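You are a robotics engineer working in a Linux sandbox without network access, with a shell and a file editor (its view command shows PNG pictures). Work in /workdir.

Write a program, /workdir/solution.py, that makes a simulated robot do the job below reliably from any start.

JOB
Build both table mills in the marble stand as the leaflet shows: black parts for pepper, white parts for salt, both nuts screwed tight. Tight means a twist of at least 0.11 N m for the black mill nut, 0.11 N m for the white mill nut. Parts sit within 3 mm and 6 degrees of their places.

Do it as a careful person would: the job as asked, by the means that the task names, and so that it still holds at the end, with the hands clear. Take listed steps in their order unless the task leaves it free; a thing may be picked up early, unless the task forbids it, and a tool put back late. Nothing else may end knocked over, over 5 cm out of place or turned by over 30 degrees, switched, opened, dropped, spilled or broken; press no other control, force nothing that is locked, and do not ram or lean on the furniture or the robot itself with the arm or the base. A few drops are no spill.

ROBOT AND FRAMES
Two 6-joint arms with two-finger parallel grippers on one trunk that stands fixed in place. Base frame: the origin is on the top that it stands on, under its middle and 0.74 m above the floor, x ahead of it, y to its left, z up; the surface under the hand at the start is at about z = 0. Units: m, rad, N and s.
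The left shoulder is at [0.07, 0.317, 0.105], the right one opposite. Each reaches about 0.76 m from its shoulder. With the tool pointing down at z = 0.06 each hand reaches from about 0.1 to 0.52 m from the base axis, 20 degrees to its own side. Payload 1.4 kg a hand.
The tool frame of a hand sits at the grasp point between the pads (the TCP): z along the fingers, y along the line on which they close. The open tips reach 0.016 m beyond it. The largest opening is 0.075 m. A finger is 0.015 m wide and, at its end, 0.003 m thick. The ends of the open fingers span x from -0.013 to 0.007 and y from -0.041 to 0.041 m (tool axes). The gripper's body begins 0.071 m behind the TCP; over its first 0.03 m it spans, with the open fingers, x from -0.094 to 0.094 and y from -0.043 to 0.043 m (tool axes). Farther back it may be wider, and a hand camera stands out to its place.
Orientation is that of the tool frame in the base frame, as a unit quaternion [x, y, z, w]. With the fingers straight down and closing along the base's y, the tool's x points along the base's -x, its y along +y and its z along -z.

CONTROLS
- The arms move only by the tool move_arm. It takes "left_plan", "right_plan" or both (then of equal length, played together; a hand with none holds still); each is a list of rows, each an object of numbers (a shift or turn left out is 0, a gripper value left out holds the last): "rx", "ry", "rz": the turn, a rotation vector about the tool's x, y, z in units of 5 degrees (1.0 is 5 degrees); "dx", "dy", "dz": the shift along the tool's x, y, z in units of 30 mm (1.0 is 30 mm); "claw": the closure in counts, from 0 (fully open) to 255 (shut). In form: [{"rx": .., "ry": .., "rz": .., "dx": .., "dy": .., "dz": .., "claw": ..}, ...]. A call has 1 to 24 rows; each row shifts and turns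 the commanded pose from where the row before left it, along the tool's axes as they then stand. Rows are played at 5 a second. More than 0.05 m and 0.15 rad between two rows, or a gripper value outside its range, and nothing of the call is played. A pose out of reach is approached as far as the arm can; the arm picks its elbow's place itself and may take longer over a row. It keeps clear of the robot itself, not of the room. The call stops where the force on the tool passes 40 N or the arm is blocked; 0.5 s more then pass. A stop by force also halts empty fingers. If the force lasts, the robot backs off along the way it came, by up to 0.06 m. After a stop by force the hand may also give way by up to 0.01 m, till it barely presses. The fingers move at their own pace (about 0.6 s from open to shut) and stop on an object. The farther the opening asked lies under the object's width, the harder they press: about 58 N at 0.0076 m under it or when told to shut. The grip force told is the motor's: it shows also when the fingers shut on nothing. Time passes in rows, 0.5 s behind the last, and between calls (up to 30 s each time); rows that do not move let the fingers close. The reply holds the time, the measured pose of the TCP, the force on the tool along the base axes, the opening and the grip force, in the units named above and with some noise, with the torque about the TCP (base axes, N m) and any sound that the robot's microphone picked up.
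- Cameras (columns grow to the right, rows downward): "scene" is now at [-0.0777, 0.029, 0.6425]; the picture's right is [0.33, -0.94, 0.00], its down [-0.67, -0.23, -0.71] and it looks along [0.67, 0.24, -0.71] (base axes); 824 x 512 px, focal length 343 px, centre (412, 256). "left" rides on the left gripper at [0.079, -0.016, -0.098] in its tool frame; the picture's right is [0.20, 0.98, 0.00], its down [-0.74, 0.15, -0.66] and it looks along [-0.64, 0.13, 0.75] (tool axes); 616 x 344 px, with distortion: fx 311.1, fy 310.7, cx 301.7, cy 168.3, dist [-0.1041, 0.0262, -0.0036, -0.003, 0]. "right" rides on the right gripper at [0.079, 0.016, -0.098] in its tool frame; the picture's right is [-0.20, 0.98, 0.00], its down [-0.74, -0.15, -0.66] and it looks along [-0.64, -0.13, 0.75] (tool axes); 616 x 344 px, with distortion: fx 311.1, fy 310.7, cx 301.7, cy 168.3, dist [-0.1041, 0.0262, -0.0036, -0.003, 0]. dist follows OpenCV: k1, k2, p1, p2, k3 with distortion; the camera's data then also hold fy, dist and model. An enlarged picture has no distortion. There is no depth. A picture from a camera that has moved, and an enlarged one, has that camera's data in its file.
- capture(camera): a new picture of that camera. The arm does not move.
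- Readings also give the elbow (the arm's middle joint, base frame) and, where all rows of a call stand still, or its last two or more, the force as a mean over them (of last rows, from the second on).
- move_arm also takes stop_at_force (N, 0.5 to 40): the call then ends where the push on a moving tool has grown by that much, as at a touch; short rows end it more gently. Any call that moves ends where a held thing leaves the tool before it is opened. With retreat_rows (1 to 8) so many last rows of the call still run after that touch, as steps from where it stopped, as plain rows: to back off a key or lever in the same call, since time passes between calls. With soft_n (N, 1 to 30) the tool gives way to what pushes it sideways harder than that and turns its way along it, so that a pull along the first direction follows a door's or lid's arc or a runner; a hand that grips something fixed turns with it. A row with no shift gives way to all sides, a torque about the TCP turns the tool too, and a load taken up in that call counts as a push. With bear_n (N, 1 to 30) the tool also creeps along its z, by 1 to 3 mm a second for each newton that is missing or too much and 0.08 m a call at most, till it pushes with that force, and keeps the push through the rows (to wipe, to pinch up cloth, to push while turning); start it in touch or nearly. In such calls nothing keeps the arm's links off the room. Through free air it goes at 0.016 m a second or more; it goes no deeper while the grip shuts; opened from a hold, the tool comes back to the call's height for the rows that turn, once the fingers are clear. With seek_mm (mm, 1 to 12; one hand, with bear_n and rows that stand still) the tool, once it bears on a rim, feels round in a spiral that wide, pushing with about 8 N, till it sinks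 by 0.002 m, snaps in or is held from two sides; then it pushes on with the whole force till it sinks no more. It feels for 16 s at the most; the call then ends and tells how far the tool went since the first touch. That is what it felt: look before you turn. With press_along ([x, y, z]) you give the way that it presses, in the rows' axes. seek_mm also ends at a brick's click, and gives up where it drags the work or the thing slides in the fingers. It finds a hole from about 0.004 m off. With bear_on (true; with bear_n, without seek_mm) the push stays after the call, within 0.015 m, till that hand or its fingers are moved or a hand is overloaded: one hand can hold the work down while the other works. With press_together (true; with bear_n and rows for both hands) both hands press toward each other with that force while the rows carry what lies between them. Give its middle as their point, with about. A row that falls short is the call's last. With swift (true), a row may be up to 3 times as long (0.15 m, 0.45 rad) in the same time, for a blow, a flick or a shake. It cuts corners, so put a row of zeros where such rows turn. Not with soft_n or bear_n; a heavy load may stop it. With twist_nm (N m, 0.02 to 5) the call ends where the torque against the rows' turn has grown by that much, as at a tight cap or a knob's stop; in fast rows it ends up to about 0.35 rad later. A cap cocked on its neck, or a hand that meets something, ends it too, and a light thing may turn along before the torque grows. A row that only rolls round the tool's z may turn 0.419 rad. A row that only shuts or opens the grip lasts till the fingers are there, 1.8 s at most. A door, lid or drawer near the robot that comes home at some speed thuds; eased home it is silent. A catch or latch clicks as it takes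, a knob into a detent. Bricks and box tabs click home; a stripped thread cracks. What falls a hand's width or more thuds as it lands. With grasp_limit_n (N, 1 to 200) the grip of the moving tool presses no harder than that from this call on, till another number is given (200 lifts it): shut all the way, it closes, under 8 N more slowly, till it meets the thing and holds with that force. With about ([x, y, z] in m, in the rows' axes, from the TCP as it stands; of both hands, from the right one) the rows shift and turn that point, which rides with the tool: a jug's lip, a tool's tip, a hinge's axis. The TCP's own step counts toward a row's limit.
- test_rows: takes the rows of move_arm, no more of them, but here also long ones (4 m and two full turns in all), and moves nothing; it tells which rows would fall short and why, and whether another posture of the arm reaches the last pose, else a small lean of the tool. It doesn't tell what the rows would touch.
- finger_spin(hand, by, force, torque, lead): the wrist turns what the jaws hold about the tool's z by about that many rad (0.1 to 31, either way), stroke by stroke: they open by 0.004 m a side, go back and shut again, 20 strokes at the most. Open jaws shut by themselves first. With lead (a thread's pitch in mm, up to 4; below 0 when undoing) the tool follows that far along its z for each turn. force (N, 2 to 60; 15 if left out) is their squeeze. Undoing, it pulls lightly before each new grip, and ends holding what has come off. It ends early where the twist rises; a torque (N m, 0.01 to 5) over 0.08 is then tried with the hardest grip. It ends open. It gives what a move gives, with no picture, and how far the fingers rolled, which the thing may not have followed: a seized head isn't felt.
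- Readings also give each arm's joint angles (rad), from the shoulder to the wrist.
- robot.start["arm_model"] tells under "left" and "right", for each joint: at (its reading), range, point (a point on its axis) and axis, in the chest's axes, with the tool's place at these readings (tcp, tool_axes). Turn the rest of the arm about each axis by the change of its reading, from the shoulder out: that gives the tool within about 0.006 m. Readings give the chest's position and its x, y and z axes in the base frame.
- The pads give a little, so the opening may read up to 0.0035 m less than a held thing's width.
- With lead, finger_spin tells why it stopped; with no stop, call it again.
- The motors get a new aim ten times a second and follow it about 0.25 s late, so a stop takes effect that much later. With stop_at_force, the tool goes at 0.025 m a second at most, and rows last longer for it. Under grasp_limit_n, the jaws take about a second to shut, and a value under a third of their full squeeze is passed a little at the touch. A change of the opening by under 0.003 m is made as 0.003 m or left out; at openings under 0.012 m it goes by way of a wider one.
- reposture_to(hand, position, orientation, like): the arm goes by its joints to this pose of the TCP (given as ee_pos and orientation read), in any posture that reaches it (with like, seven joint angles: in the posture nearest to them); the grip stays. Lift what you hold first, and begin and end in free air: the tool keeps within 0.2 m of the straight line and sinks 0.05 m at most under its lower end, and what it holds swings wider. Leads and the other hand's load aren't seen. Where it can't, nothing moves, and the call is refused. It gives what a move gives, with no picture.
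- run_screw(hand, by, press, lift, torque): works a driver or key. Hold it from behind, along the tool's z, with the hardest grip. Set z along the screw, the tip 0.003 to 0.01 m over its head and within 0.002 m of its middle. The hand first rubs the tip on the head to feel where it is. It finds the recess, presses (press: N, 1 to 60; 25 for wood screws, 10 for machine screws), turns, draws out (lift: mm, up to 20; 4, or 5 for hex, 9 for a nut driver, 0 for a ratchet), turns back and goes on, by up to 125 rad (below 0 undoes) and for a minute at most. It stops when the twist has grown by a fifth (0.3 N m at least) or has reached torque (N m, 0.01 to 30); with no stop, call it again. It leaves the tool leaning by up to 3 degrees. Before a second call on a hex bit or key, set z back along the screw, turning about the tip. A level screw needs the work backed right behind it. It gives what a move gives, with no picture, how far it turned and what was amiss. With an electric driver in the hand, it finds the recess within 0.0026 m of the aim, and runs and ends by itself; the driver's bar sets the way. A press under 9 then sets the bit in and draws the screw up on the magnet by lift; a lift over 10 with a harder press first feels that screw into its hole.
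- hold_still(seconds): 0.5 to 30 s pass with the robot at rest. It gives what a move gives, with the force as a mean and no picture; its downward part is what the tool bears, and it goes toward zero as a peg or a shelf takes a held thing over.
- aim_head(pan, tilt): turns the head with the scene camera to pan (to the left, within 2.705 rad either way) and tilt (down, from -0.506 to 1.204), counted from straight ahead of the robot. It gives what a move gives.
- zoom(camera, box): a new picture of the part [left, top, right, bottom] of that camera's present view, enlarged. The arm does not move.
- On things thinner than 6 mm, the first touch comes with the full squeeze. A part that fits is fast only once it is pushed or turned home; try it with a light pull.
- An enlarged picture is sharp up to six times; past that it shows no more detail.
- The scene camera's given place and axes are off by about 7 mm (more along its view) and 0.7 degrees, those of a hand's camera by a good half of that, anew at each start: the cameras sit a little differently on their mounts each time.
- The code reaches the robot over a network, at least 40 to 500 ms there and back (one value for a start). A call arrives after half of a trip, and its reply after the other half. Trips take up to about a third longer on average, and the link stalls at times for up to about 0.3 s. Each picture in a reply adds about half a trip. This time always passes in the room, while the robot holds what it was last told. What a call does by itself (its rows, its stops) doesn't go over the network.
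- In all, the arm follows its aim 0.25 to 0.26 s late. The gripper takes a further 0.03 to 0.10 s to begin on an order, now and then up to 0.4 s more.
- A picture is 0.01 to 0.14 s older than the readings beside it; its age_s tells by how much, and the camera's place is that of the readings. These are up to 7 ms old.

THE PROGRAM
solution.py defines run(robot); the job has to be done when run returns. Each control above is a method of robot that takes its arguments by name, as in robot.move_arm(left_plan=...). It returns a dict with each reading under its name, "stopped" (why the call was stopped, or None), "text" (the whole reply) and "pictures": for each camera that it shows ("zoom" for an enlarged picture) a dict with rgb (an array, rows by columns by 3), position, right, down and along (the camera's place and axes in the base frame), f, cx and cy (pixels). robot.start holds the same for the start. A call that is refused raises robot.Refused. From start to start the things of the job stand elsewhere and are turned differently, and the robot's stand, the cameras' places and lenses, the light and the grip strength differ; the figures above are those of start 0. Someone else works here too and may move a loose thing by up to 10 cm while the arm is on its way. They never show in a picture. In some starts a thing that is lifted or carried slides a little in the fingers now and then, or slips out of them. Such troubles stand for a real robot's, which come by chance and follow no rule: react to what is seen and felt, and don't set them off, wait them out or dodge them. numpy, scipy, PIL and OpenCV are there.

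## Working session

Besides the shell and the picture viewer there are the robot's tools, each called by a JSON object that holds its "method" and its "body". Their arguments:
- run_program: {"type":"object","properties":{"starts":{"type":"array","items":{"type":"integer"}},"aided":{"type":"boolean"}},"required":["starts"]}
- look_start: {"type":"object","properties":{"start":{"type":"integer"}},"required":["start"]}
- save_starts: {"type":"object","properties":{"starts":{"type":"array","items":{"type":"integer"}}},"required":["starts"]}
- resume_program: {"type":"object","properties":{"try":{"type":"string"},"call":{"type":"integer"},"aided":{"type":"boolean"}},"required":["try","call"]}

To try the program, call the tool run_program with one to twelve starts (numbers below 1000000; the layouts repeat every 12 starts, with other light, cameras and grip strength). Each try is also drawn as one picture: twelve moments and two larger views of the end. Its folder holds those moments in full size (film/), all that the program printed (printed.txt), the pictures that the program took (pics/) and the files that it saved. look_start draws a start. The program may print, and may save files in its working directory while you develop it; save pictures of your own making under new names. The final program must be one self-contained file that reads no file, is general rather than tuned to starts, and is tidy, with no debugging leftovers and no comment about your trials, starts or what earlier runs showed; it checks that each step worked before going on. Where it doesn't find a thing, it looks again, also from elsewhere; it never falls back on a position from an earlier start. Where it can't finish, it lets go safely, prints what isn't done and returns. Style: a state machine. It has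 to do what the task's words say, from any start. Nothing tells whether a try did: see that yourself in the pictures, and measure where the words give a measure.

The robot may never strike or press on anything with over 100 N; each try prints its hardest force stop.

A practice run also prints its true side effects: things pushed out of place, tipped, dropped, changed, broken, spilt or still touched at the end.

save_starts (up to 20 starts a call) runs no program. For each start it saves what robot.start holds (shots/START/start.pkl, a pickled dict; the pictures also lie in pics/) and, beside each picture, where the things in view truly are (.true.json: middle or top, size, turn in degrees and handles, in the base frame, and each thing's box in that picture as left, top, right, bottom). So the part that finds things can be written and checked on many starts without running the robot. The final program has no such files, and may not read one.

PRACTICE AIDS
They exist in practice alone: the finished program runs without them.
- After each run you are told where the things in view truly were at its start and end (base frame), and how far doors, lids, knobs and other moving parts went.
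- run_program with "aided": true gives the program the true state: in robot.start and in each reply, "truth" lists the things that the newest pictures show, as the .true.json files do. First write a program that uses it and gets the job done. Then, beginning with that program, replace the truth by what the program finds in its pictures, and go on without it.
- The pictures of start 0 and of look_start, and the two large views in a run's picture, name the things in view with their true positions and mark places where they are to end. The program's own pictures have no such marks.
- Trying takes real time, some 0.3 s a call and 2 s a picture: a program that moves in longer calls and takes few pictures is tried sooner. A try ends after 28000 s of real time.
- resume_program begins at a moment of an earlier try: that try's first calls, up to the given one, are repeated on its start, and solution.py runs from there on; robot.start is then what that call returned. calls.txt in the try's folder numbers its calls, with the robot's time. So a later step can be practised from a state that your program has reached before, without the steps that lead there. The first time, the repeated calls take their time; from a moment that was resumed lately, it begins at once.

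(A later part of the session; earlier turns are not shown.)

View /workdir/runs/002_start0/film.png

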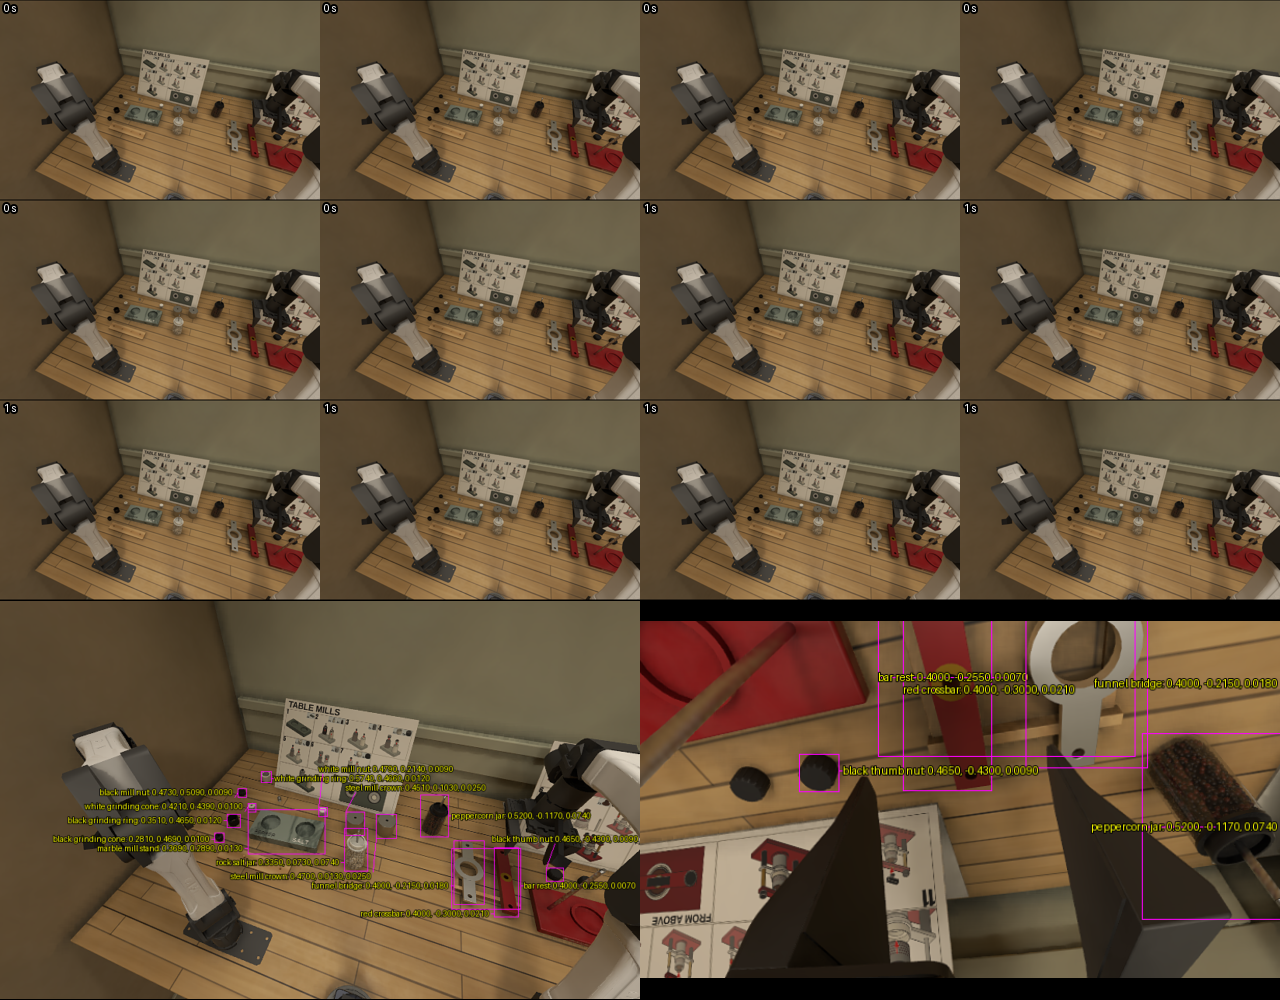

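View /workdir/runs/002_start0/pics/001_zoom.png

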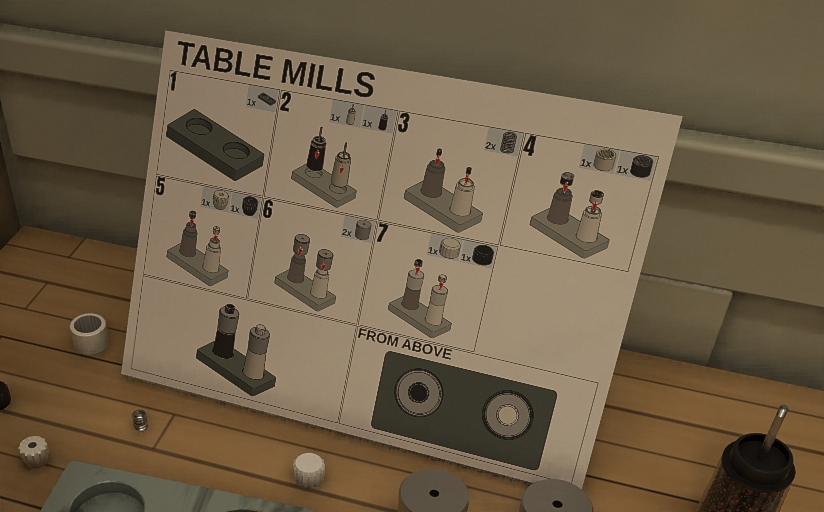

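View /workdir/runs/002_start0/pics/002_zoom.png

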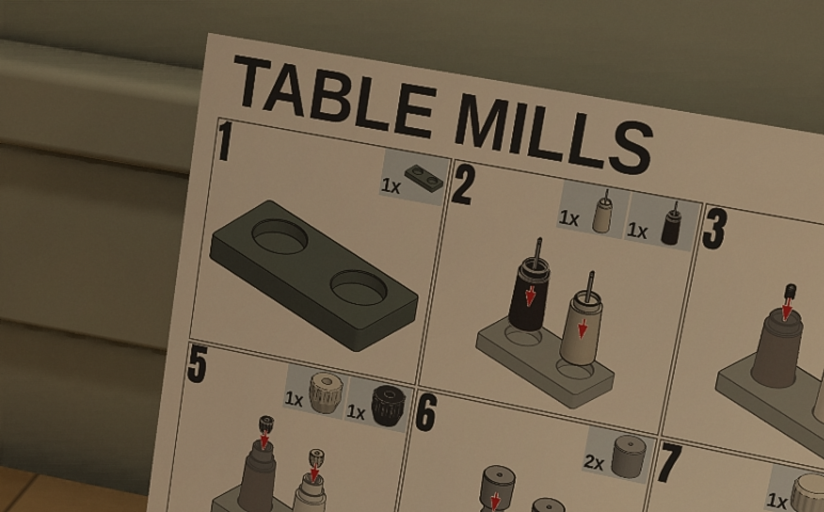

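View /workdir/runs/002_start0/pics/003_zoom.png

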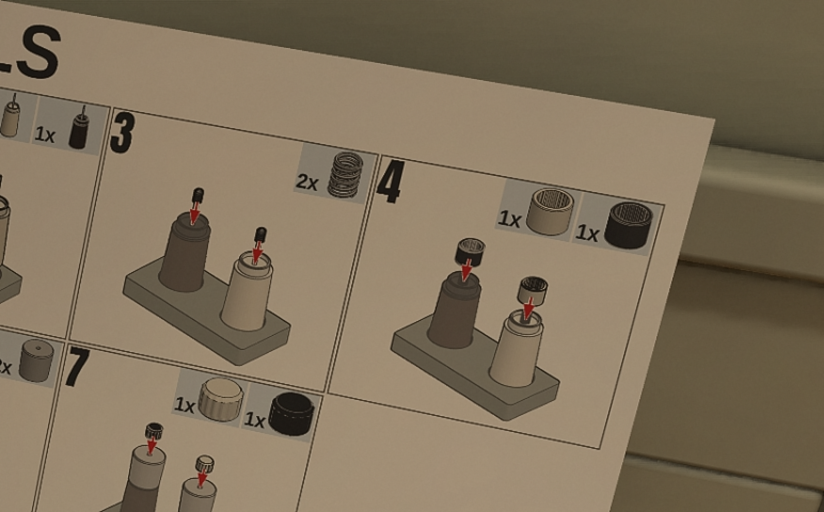

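View /workdir/runs/002_start0/pics/004_zoom.png

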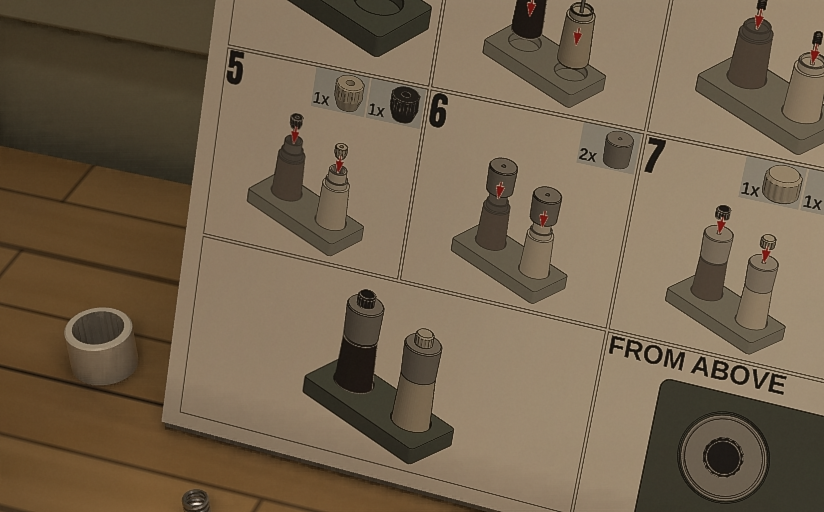

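View /workdir/runs/002_start0/pics/005_zoom.png

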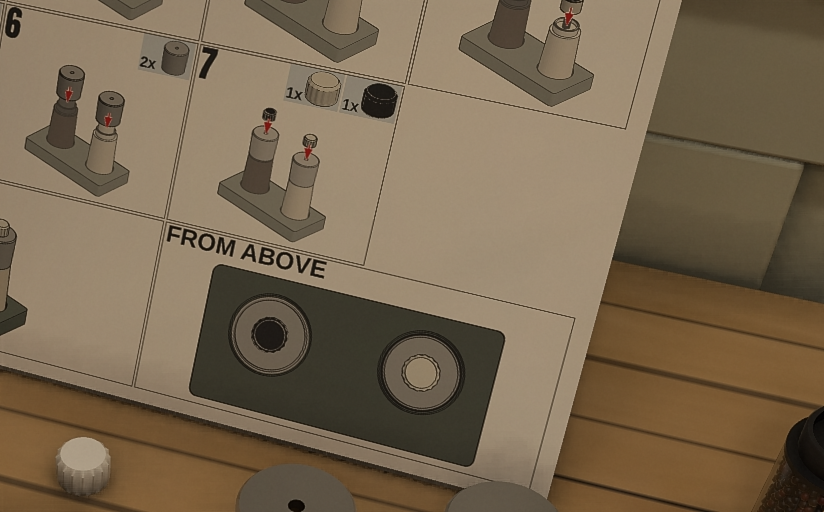

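View /workdir/runs/002_start0/pics/006_zoom.png

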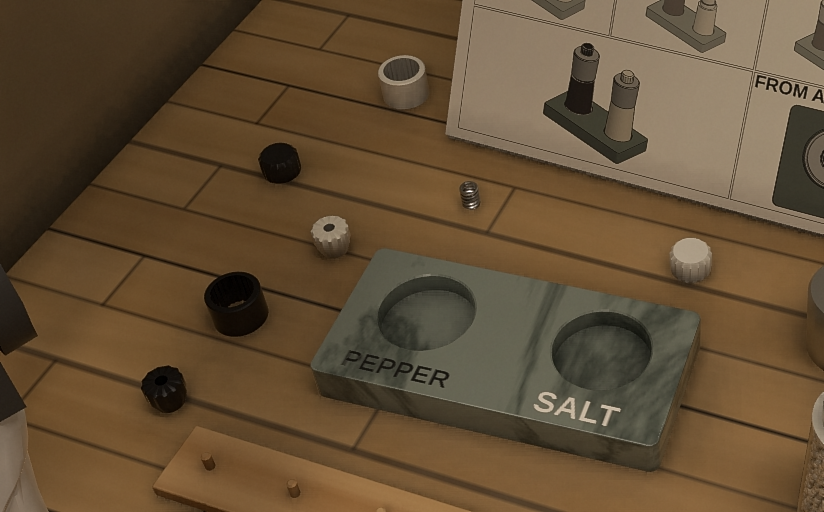

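View /workdir/runs/002_start0/pics/007_zoom.png

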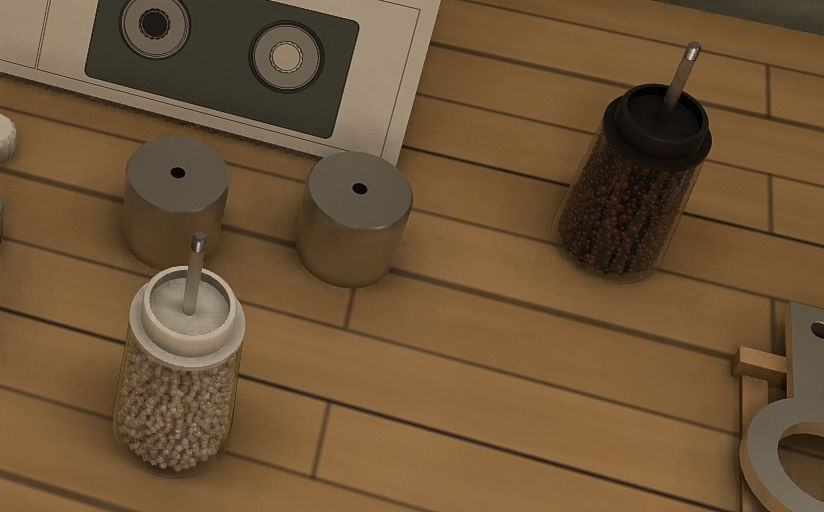

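```bash
cd /workdir; cat > /tmp/v.py <<'E'
import json,glob,pickle,numpy as np
from PIL import Image
for s in range(12):
    seen={}
    for c in ['scene','left','right']:
        t=json.load(open(f'shots/{s}/pics/000_{c}.true.json'))
        if s==0 and c=='scene': print(json.dumps(t)[:1500])
        T=t if isinstance(t,list) else t.get('things',t)
        for o in T:
            seen[(o['name'],tuple(o['centre']))]=o
    st=pickle.load(open(f'shots/{s}/start.pkl','rb'))
    print('--',s,st['left_ee_pos'],st['right_ee_pos'],st['head pan, tilt'],st['pictures']['scene']['position'],st['pictures']['scene']['f'],st['chest position'])
    for k,o in sorted(seen.items()): print('   ',o['name'],o['centre'],o['size'],o['yaw'],o.get('tilt'))
ims=[Image.open(f'shots/{s}/pics/000_scene.png') for s in range(12)]
for j in range(3):
    M=Image.new('RGB',(824*2,512*2))
    for i in range(4): M.paste(ims[j*4+i],((i%2)*824,(i//2)*512))
    M.save(f'/tmp/m{j}.png')
E
python3 /tmp/v.py
```

```text
{"time_s": 0.0, "things": [{"name": "marble mill stand", "centre": [0.369, 0.289, 0.013], "size": [0.21, 0.1, 0.026], "yaw": -86.0, "tilt": 0, "foot_top_z": [0.0, 0.026], "box": [319, 268, 418, 325]}, {"name": "peppercorn jar", "centre": [0.52, -0.117, 0.074], "size": [0.056, 0.056, 0.148], "yaw": 154.0, "tilt": 0, "foot_top_z": [0.0, 0.148], "box": [541, 249, 577, 303]}, {"name": "mill spring", "centre": [0.138, 0.457, 0.008], "size": [0.013, 0.013, 0.016], "yaw": 65.0, "tilt": 0, "foot_top_z": [0.0, 0.016]}, {"name": "black grinding ring", "centre": [0.351, 0.465, 0.012], "size": [0.034, 0.034, 0.024], "yaw": -31.0, "tilt": 0, "foot_top_z": [0.0, 0.024], "box": [292, 274, 309, 291]}, {"name": "black grinding cone", "centre": [0.281, 0.469, 0.01], "size": [0.023, 0.023, 0.02], "yaw": 119.0, "tilt":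 0, "foot_top_z": [0.0, 0.02], "box": [276, 298, 288, 310]}, {"name": "steel mill crown", "centre": [0.451, 0.103, 0.025], "size": [0.054, 0.054, 0.05], "yaw": 59.0, "tilt": 0, "foot_top_z": [0.0, 0.05], "box": [445, 271, 469, 301]}, {"name": "rock salt jar", "centre": [0.335, 0.073, 0.074], "size": [0.056, 0.056, 0.148], "yaw": -123.0, "tilt": 0, "foot_top_z": [0.0, 0.148], "box": [443, 292, 473, 347]}, {"name": "white grinding ring", "centre": [0.574, 0.466, 0.012], "size": [0.034, 0.034, 0.024], "yaw": 4.0, "tilt": 0, "foot_top_z": [0.0, 0.024], "box": [336, 219, 349, 233]}, {"name": "white grinding cone", "centre": [0.421, 0.439, 0.01], "size": [0.023, 0.023, 0.02], "yaw": -165
-- 0 [0.1591, 0.5396, 0.134] [0.398, -0.2972, 0.132] [0.339, 0.782] [-0.0777  0.029   0.6425] 342.6 [-0.0, 0.0, 0.105]
    bar rest [0.4, -0.255, 0.007] [0.126, 0.15, 0.014] 0.0 0
    black grinding cone [0.281, 0.469, 0.01] [0.023, 0.023, 0.02] 119.0 0
    black grinding ring [0.351, 0.465, 0.012] [0.034, 0.034, 0.024] -31.0 0
    black mill nut [0.473, 0.509, 0.009] [0.026, 0.026, 0.017] -36.0 0
    black thumb nut [0.465, -0.43, 0.009] [0.03, 0.03, 0.018] -180.0 0
    funnel bridge [0.4, -0.215, 0.018] [0.184, 0.07, 0.01] 0.0 0
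    marble mill stand [0.369, 0.289, 0.013] [0.21, 0.1, 0.026] -86.0 0
    mill spring [0.138, 0.457, 0.008] [0.013, 0.013, 0.016] 65.0 0
    peppercorn jar [0.52, -0.117, 0.074] [0.056, 0.056, 0.148] 154.0 0
    red crossbar [0.4, -0.3, 0.021] [0.184, 0.028, 0.014] 0.0 0
    rock salt jar [0.335, 0.073, 0.074] [0.056, 0.056, 0.148] -123.0 0
    steel mill crown [0.451, 0.103, 0.025] [0.054, 0.054, 0.05] 59.0 0
    steel mill crown [0.47, 0.013, 0.025] [0.054, 0.054, 0.05] 148.0 0
    white grinding cone [0.421, 0.439, 0.01] [0.023, 0.023, 0.02] -165.0 0
    white grinding ring [0.574, 0.466, 0.012] [0.034, 0.034, 0.024] 4.0 0
    white mill nut [0.479, 0.214, 0.009] [0.026, 0.026, 0.017] -27.0 0
-- 1 [0.3961, 0.2975, 0.1324] [0.3991, -0.2977, 0.1309] [0.419, 1.04] [-0.0948  0.0289  0.622 ] 423.8 [0.0002, -0.0, 0.1052]
    bar rest [0.35, -0.205, 0.007] [0.126, 0.15, 0.014] 0.0 0
    black grinding cone [0.235, 0.187, 0.01] [0.023, 0.023, 0.02] -142.0 0
    black grinding ring [0.216, 0.576, 0.012] [0.034, 0.034, 0.024] -27.0 0
    black mill nut [0.325, 0.584, 0.009] [0.026, 0.026, 0.017] -145.0 0
    black thumb nut [0.415, -0.38, 0.009] [0.03, 0.03, 0.018] -180.0 0
    marble mill stand [0.312, 0.384, 0.013] [0.21, 0.1, 0.026] -88.0 0
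    mill spring [0.14, 0.485, 0.008] [0.013, 0.013, 0.016] 35.0 0
    mill spring [0.375, 0.201, 0.008] [0.013, 0.013, 0.016] 155.0 0
    peppercorn jar [0.242, 0.067, 0.074] [0.056, 0.056, 0.148] -109.0 0
    red crossbar [0.35, -0.25, 0.021] [0.184, 0.028, 0.014] 0.0 0
    rock salt jar [0.148, 0.178, 0.074] [0.056, 0.056, 0.148] 73.0 0
    steel mill crown [0.332, 0.037, 0.025] [0.054, 0.054, 0.05] -16.0 0
    steel mill crown [0.333, 0.143, 0.025] [0.054, 0.054, 0.05] 11.0 0
    white grinding cone [0.294, 0.238, 0.01] [0.023, 0.023, 0.02] 167.0 0
    white grinding ring [0.413, 0.468, 0.012] [0.034, 0.034, 0.024] 43.0 0
    white mill nut [0.447, 0.168, 0.009] [0.026, 0.026, 0.017] 34.0 0
-- 2 [0.1591, 0.5379, 0.1317] [0.3977, -0.2978, 0.1313] [0.391, 0.902] [-0.0856  0.0307  0.6325] 362.6 [0.0001, -0.0001, 0.1052]
    bar rest [0.35, -0.205, 0.007] [0.126, 0.15, 0.014] 0.0 0
    black grinding cone [0.127, 0.495, 0.01] [0.023, 0.023, 0.02] -115.0 0
    black grinding ring [0.275, 0.624, 0.012] [0.034, 0.034, 0.024] -71.0 0
    black thumb nut [0.415, -0.38, 0.009] [0.03, 0.03, 0.018] -180.0 0
    funnel bridge [0.35, -0.165, 0.018] [0.184, 0.07, 0.01] 0.0 0
    marble mill stand [0.304, 0.42, 0.013] [0.21, 0.1, 0.026] -92.0 0
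    mill spring [0.357, 0.159, 0.008] [0.013, 0.013, 0.016] -17.0 0
    mill spring [0.56, 0.514, 0.008] [0.013, 0.013, 0.016] 93.0 0
    peppercorn jar [0.406, 0.322, 0.074] [0.056, 0.056, 0.148] -6.0 0
    red crossbar [0.35, -0.25, 0.021] [0.184, 0.028, 0.014] 0.0 0
    rock salt jar [0.137, -0.029, 0.074] [0.056, 0.056, 0.148] 165.0 0
    steel mill crown [0.31, 0.053, 0.025] [0.054, 0.054, 0.05] -144.0 0
    steel mill crown [0.338, 0.236, 0.025] [0.054, 0.054, 0.05] 138.0 0
    white grinding cone [0.393, 0.078, 0.01] [0.023, 0.023, 0.02] -159.0 0
    white grinding ring [0.35, 0.582, 0.012] [0.034, 0.034, 0.024] -179.0 0
    white mill nut [0.414, 0.225, 0.009] [0.026, 0.026, 0.017] 76.0 0
-- 3 [0.3984, 0.2972, 0.1353] [0.3994, -0.2976, 0.1307] [0.272, 0.97] [-0.0867  0.0204  0.6272] 310.2 [-0.0, 0.0001, 0.1049]
    bar rest [0.4, -0.255, 0.007] [0.126, 0.15, 0.014] 0.0 0
    black grinding cone [0.407, 0.441, 0.01] [0.023, 0.023, 0.02] -131.0 0
    black grinding ring [0.417, 0.106, 0.012] [0.034, 0.034, 0.024] -120.0 0
    black thumb nut [0.465, -0.43, 0.009] [0.03, 0.03, 0.018] -180.0 0
    funnel bridge [0.4, -0.215, 0.018] [0.184, 0.07, 0.01] 0.0 0
    marble mill stand [0.368, 0.299, 0.013] [0.21, 0.1, 0.026] -89.0 0
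    mill spring [0.292, 0.373, 0.008] [0.013, 0.013, 0.016] 109.0 0
    mill spring [0.451, 0.374, 0.008] [0.013, 0.013, 0.016] -151.0 0
    peppercorn jar [0.404, 0.023, 0.074] [0.056, 0.056, 0.148] 116.0 0
    red crossbar [0.4, -0.3, 0.021] [0.184, 0.028, 0.014] 0.0 0
    red press base [0.35, -0.465, 0.097] [0.21, 0.115, 0.194] -90.0 0
    rock salt jar [0.208, 0.096, 0.074] [0.056, 0.056, 0.148] -10.0 0
    steel mill crown [0.315, 0.092, 0.025] [0.054, 0.054, 0.05] 99.0 0
    steel mill crown [0.558, -0.094, 0.025] [0.054, 0.054, 0.05] -149.0 0
    white grinding ring [0.142, 0.427, 0.012] [0.034, 0.034, 0.024] -114.0 0
    white mill nut [0.397, -0.076, 0.009] [0.026, 0.026, 0.017] 50.0 0
-- 4 [0.3976, 0.2979, 0.1326] [0.399, -0.2973, 0.1311] [0.12, 0.974] [-0.0847  0.0092  0.6269] 413.1 [0.0002, -0.0001, 0.1048]
    bar rest [0.4, -0.355, 0.007] [0.126, 0.15, 0.014] 0.0 0
    black grinding cone [0.435, 0.351, 0.01] [0.023, 0.023, 0.02] -29.0 0
    black grinding ring [0.466, 0.256, 0.012] [0.034, 0.034, 0.024] 56.0 0
    black mill nut [0.31, 0.421, 0.009] [0.026, 0.026, 0.017] -99.0 0
    funnel bridge [0.4, -0.315, 0.018] [0.184, 0.07, 0.01] 0.0 0
    marble mill stand [0.338, 0.267, 0.013] [0.21, 0.1, 0.026] -91.0 0
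    mill parts board [0.245, 0.235, 0.01] [0.21, 0.044, 0.02] -90.0 0
    mill spring [0.327, 0.04, 0.008] [0.013, 0.013, 0.016] 61.0 0
    mill spring [0.411, 0.414, 0.008] [0.013, 0.013, 0.016] -139.0 0
    peppercorn jar [0.152, 0.009, 0.074] [0.056, 0.056, 0.148] -17.0 0
    red crossbar [0.4, -0.4, 0.021] [0.184, 0.028, 0.014] 0.0 0
    rock salt jar [0.461, -0.208, 0.074] [0.056, 0.056, 0.148] -94.0 0
    steel mill crown [0.226, -0.203, 0.025] [0.054, 0.054, 0.05] -3.0 0
    steel mill crown [0.402, 0.102, 0.025] [0.054, 0.054, 0.05] 177.0 0
    white grinding ring [0.157, 0.236, 0.012] [0.034, 0.034, 0.024] 41.0 0
    white mill nut [0.492, 0.396, 0.009] [0.026, 0.026, 0.017] -48.0 0
-- 5 [0.3991, 0.2972, 0.1229] [0.3985, -0.2967, 0.131] [0.656, 1.14] [-0.1092  0.039   0.6148] 305.8 [0.0001, 0.0, 0.1049]
    bar rest [0.35, -0.305, 0.007] [0.126, 0.15, 0.014] 0.0 0
    black grinding cone [0.567, 0.394, 0.01] [0.023, 0.023, 0.02] 140.0 0
    black grinding ring [0.346, 0.527, 0.012] [0.034, 0.034, 0.024] -144.0 0
    black mill nut [0.399, 0.281, 0.009] [0.026, 0.026, 0.017] -88.0 0
    black thumb nut [0.415, -0.48, 0.009] [0.03, 0.03, 0.018] -180.0 0
    funnel bridge [0.35, -0.265, 0.018] [0.184, 0.07, 0.01] 0.0 0
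    marble mill stand [0.29, 0.274, 0.013] [0.21, 0.1, 0.026] -93.0 0
    mill spring [0.251, 0.133, 0.008] [0.013, 0.013, 0.016] 84.0 0
    mill spring [0.302, 0.082, 0.008] [0.013, 0.013, 0.016] 33.0 0
    peppercorn jar [0.39, 0.026, 0.074] [0.056, 0.056, 0.148] 3.0 0
    red crossbar [0.35, -0.35, 0.021] [0.184, 0.028, 0.014] 0.0 0
    rock salt jar [0.06, 0.128, 0.074] [0.056, 0.056, 0.148] -156.0 0
    steel mill crown [0.146, 0.045, 0.025] [0.054, 0.054, 0.05] -81.0 0
    steel mill crown [0.15, -0.104, 0.025] [0.054, 0.054, 0.05] -178.0 0
    white grinding ring [0.246, 0.496, 0.012] [0.034, 0.034, 0.024] 103.0 0
    white mill nut [0.357, -0.045, 0.009] [0.026, 0.026, 0.017] 75.0 0
-- 6 [0.3991, 0.2975, 0.1315] [0.3996, -0.2974, 0.1312] [0.126, 1.063] [-0.0909  0.0087  0.6204] 322.6 [-0.0, -0.0002, 0.105]
    bar rest [0.4, -0.455, 0.007] [0.126, 0.15, 0.014] 0.0 0
    black grinding cone [0.125, 0.014, 0.01] [0.023, 0.023, 0.02] -112.0 0
    black grinding ring [0.436, -0.045, 0.012] [0.034, 0.034, 0.024] 68.0 0
    black mill nut [0.138, 0.237, 0.009] [0.026, 0.026, 0.017] -56.0 0
    funnel bridge [0.4, -0.415, 0.018] [0.184, 0.07, 0.01] 0.0 0
    marble mill stand [0.395, 0.281, 0.013] [0.21, 0.1, 0.026] 92.0 0
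    mill parts board [0.256, 0.184, 0.01] [0.21, 0.044, 0.02] -91.0 0
    mill spring [0.238, 0.095, 0.017] [0.013, 0.013, 0.016] -112.0 0
    mill spring [0.483, 0.184, 0.008] [0.013, 0.013, 0.016] 120.0 0
    peppercorn jar [0.456, -0.12, 0.074] [0.056, 0.056, 0.148] 90.0 0
    rock salt jar [0.276, -0.214, 0.074] [0.056, 0.056, 0.148] 151.0 0
    steel mill crown [0.326, 0.047, 0.025] [0.054, 0.054, 0.05] 95.0 0
    steel mill crown [0.493, -0.294, 0.025] [0.054, 0.054, 0.05] 43.0 0
    white grinding cone [0.105, 0.143, 0.01] [0.023, 0.023, 0.02] 12.0 0
    white grinding ring [0.524, 0.258, 0.012] [0.034, 0.034, 0.024] 119.0 0
    white mill nut [0.263, -0.009, 0.009] [0.026, 0.026, 0.017] -8.0 0
-- 7 [0.3965, 0.2978, 0.1189] [0.3996, -0.297, 0.1309] [-0.087, 0.862] [-0.0775 -0.0072  0.6357] 370.7 [0.0001, -0.0001, 0.1051]
    bar rest [0.35, -0.455, 0.007] [0.126, 0.15, 0.014] 0.0 0
    black grinding cone [0.245, 0.37, 0.01] [0.023, 0.023, 0.02] 9.0 0
    black grinding ring [0.182, -0.01, 0.012] [0.034, 0.034, 0.024] 141.0 0
    black mill nut [0.402, 0.192, 0.009] [0.026, 0.026, 0.017] 132.0 0
    funnel bridge [0.35, -0.415, 0.018] [0.184, 0.07, 0.01] 0.0 0
    marble mill stand [0.298, 0.165, 0.013] [0.21, 0.1, 0.026] -86.0 0
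    mill spring [0.153, -0.142, 0.008] [0.013, 0.013, 0.016] -138.0 0
    mill spring [0.434, 0.099, 0.008] [0.013, 0.013, 0.016] -103.0 0
    peppercorn jar [0.372, -0.311, 0.074] [0.056, 0.056, 0.148] -87.0 0
    red crossbar [0.35, -0.5, 0.021] [0.184, 0.028, 0.014] 0.0 0
    rock salt jar [0.32, -0.203, 0.074] [0.056, 0.056, 0.148] -126.0 0
    steel mill crown [0.406, 0.032, 0.025] [0.054, 0.054, 0.05] -177.0 0
    steel mill crown [0.516, -0.348, 0.025] [0.054, 0.054, 0.05] -107.0 0
    white grinding cone [0.296, -0.297, 0.01] [0.023, 0.023, 0.02] 10.0 0
    white grinding ring [0.444, 0.256, 0.012] [0.034, 0.034, 0.024] 126.0 0
    white mill nut [0.531, 0.309, 0.009] [0.026, 0.026, 0.017] 131.0 0
-- 8 [0.3985, 0.2972, 0.1325] [0.3988, -0.2975, 0.131] [0.026, 1.098] [-0.093   0.0018  0.618 ] 330.2 [-0.0, -0.0001, 0.1048]
    bar rest [0.4, -0.405, 0.007] [0.126, 0.15, 0.014] 0.0 0
    black grinding cone [0.571, 0.346, 0.01] [0.023, 0.023, 0.02] 92.0 0
    black grinding ring [0.216, 0.347, 0.012] [0.034, 0.034, 0.024] -115.0 0
    black mill nut [0.385, 0.08, 0.009] [0.026, 0.026, 0.017] -74.0 0
    funnel bridge [0.4, -0.365, 0.018] [0.184, 0.07, 0.01] 0.0 0
    marble mill stand [0.412, 0.259, 0.013] [0.21, 0.1, 0.026] -122.0 0
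    mill spring [0.184, 0.26, 0.017] [0.013, 0.013, 0.016] -70.0 0
    mill spring [0.27, 0.062, 0.006] [0.013, 0.013, 0.016] 26.0 90
    peppercorn jar [0.455, -0.009, 0.074] [0.056, 0.056, 0.148] -128.0 0
    red crossbar [0.4, -0.45, 0.021] [0.184, 0.028, 0.014] 0.0 0
    rock salt jar [0.146, -0.013, 0.074] [0.056, 0.056, 0.148] 91.0 0
    steel mill crown [0.244, -0.291, 0.025] [0.054, 0.054, 0.05] -5.0 0
    steel mill crown [0.46, -0.116, 0.025] [0.054, 0.054, 0.05] 2.0 0
    white grinding cone [0.185, -0.191, 0.01] [0.023, 0.023, 0.02] -79.0 0
    white grinding ring [0.275, 0.412, 0.012] [0.034, 0.034, 0.024] -28.0 0
    white mill nut [0.326, -0.057, 0.009] [0.026, 0.026, 0.017] -21.0 0
-- 9 [0.399, 0.2975, 0.1235] [0.399, -0.2974, 0.1313] [0.41, 1.098] [-0.0986  0.0268  0.6181] 375.3 [-0.0001, 0.0001, 0.1049]
    bar rest [0.35, -0.305, 0.007] [0.126, 0.15, 0.014] 0.0 0
    black mill nut [0.287, 0.121, 0.009] [0.026, 0.026, 0.017] 44.0 0
    black thumb nut [0.415, -0.48, 0.009] [0.03, 0.03, 0.018] -180.0 0
    funnel bridge [0.35, -0.265, 0.018] [0.184, 0.07, 0.01] 0.0 0
    leaflet [0.577, 0.147, 0.133] [0.42, 0.193, 0.265] -89.0 0
    marble mill stand [0.33, 0.273, 0.013] [0.21, 0.1, 0.026] -87.0 0
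    mill parts board [0.195, 0.285, 0.01] [0.21, 0.044, 0.02] -90.0 0
    mill spring [0.391, 0.133, 0.008] [0.013, 0.013, 0.016] 48.0 0
    mill spring [0.532, 0.458, 0.008] [0.013, 0.013, 0.016] 140.0 0
    peppercorn jar [0.365, 0.026, 0.074] [0.056, 0.056, 0.148] -91.0 0
    red crossbar [0.35, -0.35, 0.021] [0.184, 0.028, 0.014] 0.0 0
    rock salt jar [0.219, 0.049, 0.074] [0.056, 0.056, 0.148] -175.0 0
    steel mill crown [0.11, -0.091, 0.025] [0.054, 0.054, 0.05] 122.0 0
    steel mill crown [0.494, -0.123, 0.025] [0.054, 0.054, 0.05] -122.0 0
    white grinding cone [0.223, 0.119, 0.01] [0.023, 0.023, 0.02] 154.0 0
    white mill nut [0.116, 0.209, 0.009] [0.026, 0.026, 0.017] -85.0 0
-- 10 [0.3986, 0.2973, 0.1321] [0.3968, -0.2972, 0.1309] [0.41, 1.065] [-0.0963  0.0277  0.6203] 344.5 [0.0001, -0.0002, 0.105]
    bar rest [0.4, -0.255, 0.007] [0.126, 0.15, 0.014] 0.0 0
    black grinding cone [0.223, 0.517, 0.01] [0.023, 0.023, 0.02] 115.0 0
    black grinding ring [0.478, 0.346, 0.012] [0.034, 0.034, 0.024] -82.0 0
    black mill nut [0.46, 0.017, 0.009] [0.026, 0.026, 0.017] -135.0 0
    black thumb nut [0.465, -0.43, 0.009] [0.03, 0.03, 0.018] -180.0 0
    funnel bridge [0.4, -0.215, 0.018] [0.184, 0.07, 0.01] 0.0 0
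    marble mill stand [0.38, 0.301, 0.013] [0.21, 0.1, 0.026] -89.0 0
    mill spring [0.461, 0.28, 0.008] [0.013, 0.013, 0.016] 32.0 0
    peppercorn jar [0.246, 0.042, 0.074] [0.056, 0.056, 0.148] -123.0 0
    red crossbar [0.4, -0.3, 0.021] [0.184, 0.028, 0.014] 0.0 0
    rock salt jar [0.38, 0.129, 0.074] [0.056, 0.056, 0.148] 36.0 0
    steel mill crown [0.373, 0.031, 0.025] [0.054, 0.054, 0.05] 41.0 0
    steel mill crown [0.484, -0.071, 0.025] [0.054, 0.054, 0.05] 144.0 0
    white grinding cone [0.355, 0.521, 0.01] [0.023, 0.023, 0.02] -179.0 0
    white grinding ring [0.506, 0.484, 0.012] [0.034, 0.034, 0.024] -66.0 0
    white mill nut [0.284, 0.132, 0.009] [0.026, 0.026, 0.017] -8.0 0
-- 11 [0.1588, 0.5394, 0.1353] [0.3983, -0.2972, 0.1312] [0.389, 0.885] [-0.0846  0.031   0.6339] 406.0 [0.0003, -0.0001, 0.1052]
    bar rest [0.4, -0.255, 0.007] [0.126, 0.15, 0.014] 0.0 0
    black grinding cone [0.215, 0.566, 0.01] [0.023, 0.023, 0.02] -12.0 0
    black grinding ring [0.318, 0.162, 0.012] [0.034, 0.034, 0.024] 78.0 0
    black mill nut [0.126, 0.201, 0.009] [0.026, 0.026, 0.017] -10.0 0
    funnel bridge [0.4, -0.215, 0.018] [0.184, 0.07, 0.01] 0.0 0
    marble mill stand [0.384, 0.333, 0.013] [0.21, 0.1, 0.026] -99.0 0
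    mill spring [0.374, 0.512, 0.008] [0.013, 0.013, 0.016] -35.0 0
    mill spring [0.512, 0.507, 0.008] [0.013, 0.013, 0.016] 72.0 0
    peppercorn jar [0.432, 0.147, 0.074] [0.056, 0.056, 0.148] -21.0 0
    red crossbar [0.4, -0.3, 0.021] [0.184, 0.028, 0.014] 0.0 0
    rock salt jar [0.363, 0.064, 0.074] [0.056, 0.056, 0.148] -89.0 0
    steel mill crown [0.19, 0.129, 0.025] [0.054, 0.054, 0.05] 83.0 0
    steel mill crown [0.508, -0.095, 0.025] [0.054, 0.054, 0.05] 36.0 0
    white grinding cone [0.432, 0.513, 0.01] [0.023, 0.023, 0.02] 147.0 0
    white grinding ring [0.149, 0.389, 0.012] [0.034, 0.034, 0.024] -16.0 0
    white mill nut [0.429, 0.033, 0.009] [0.026, 0.026, 0.017] -45.0 0
```

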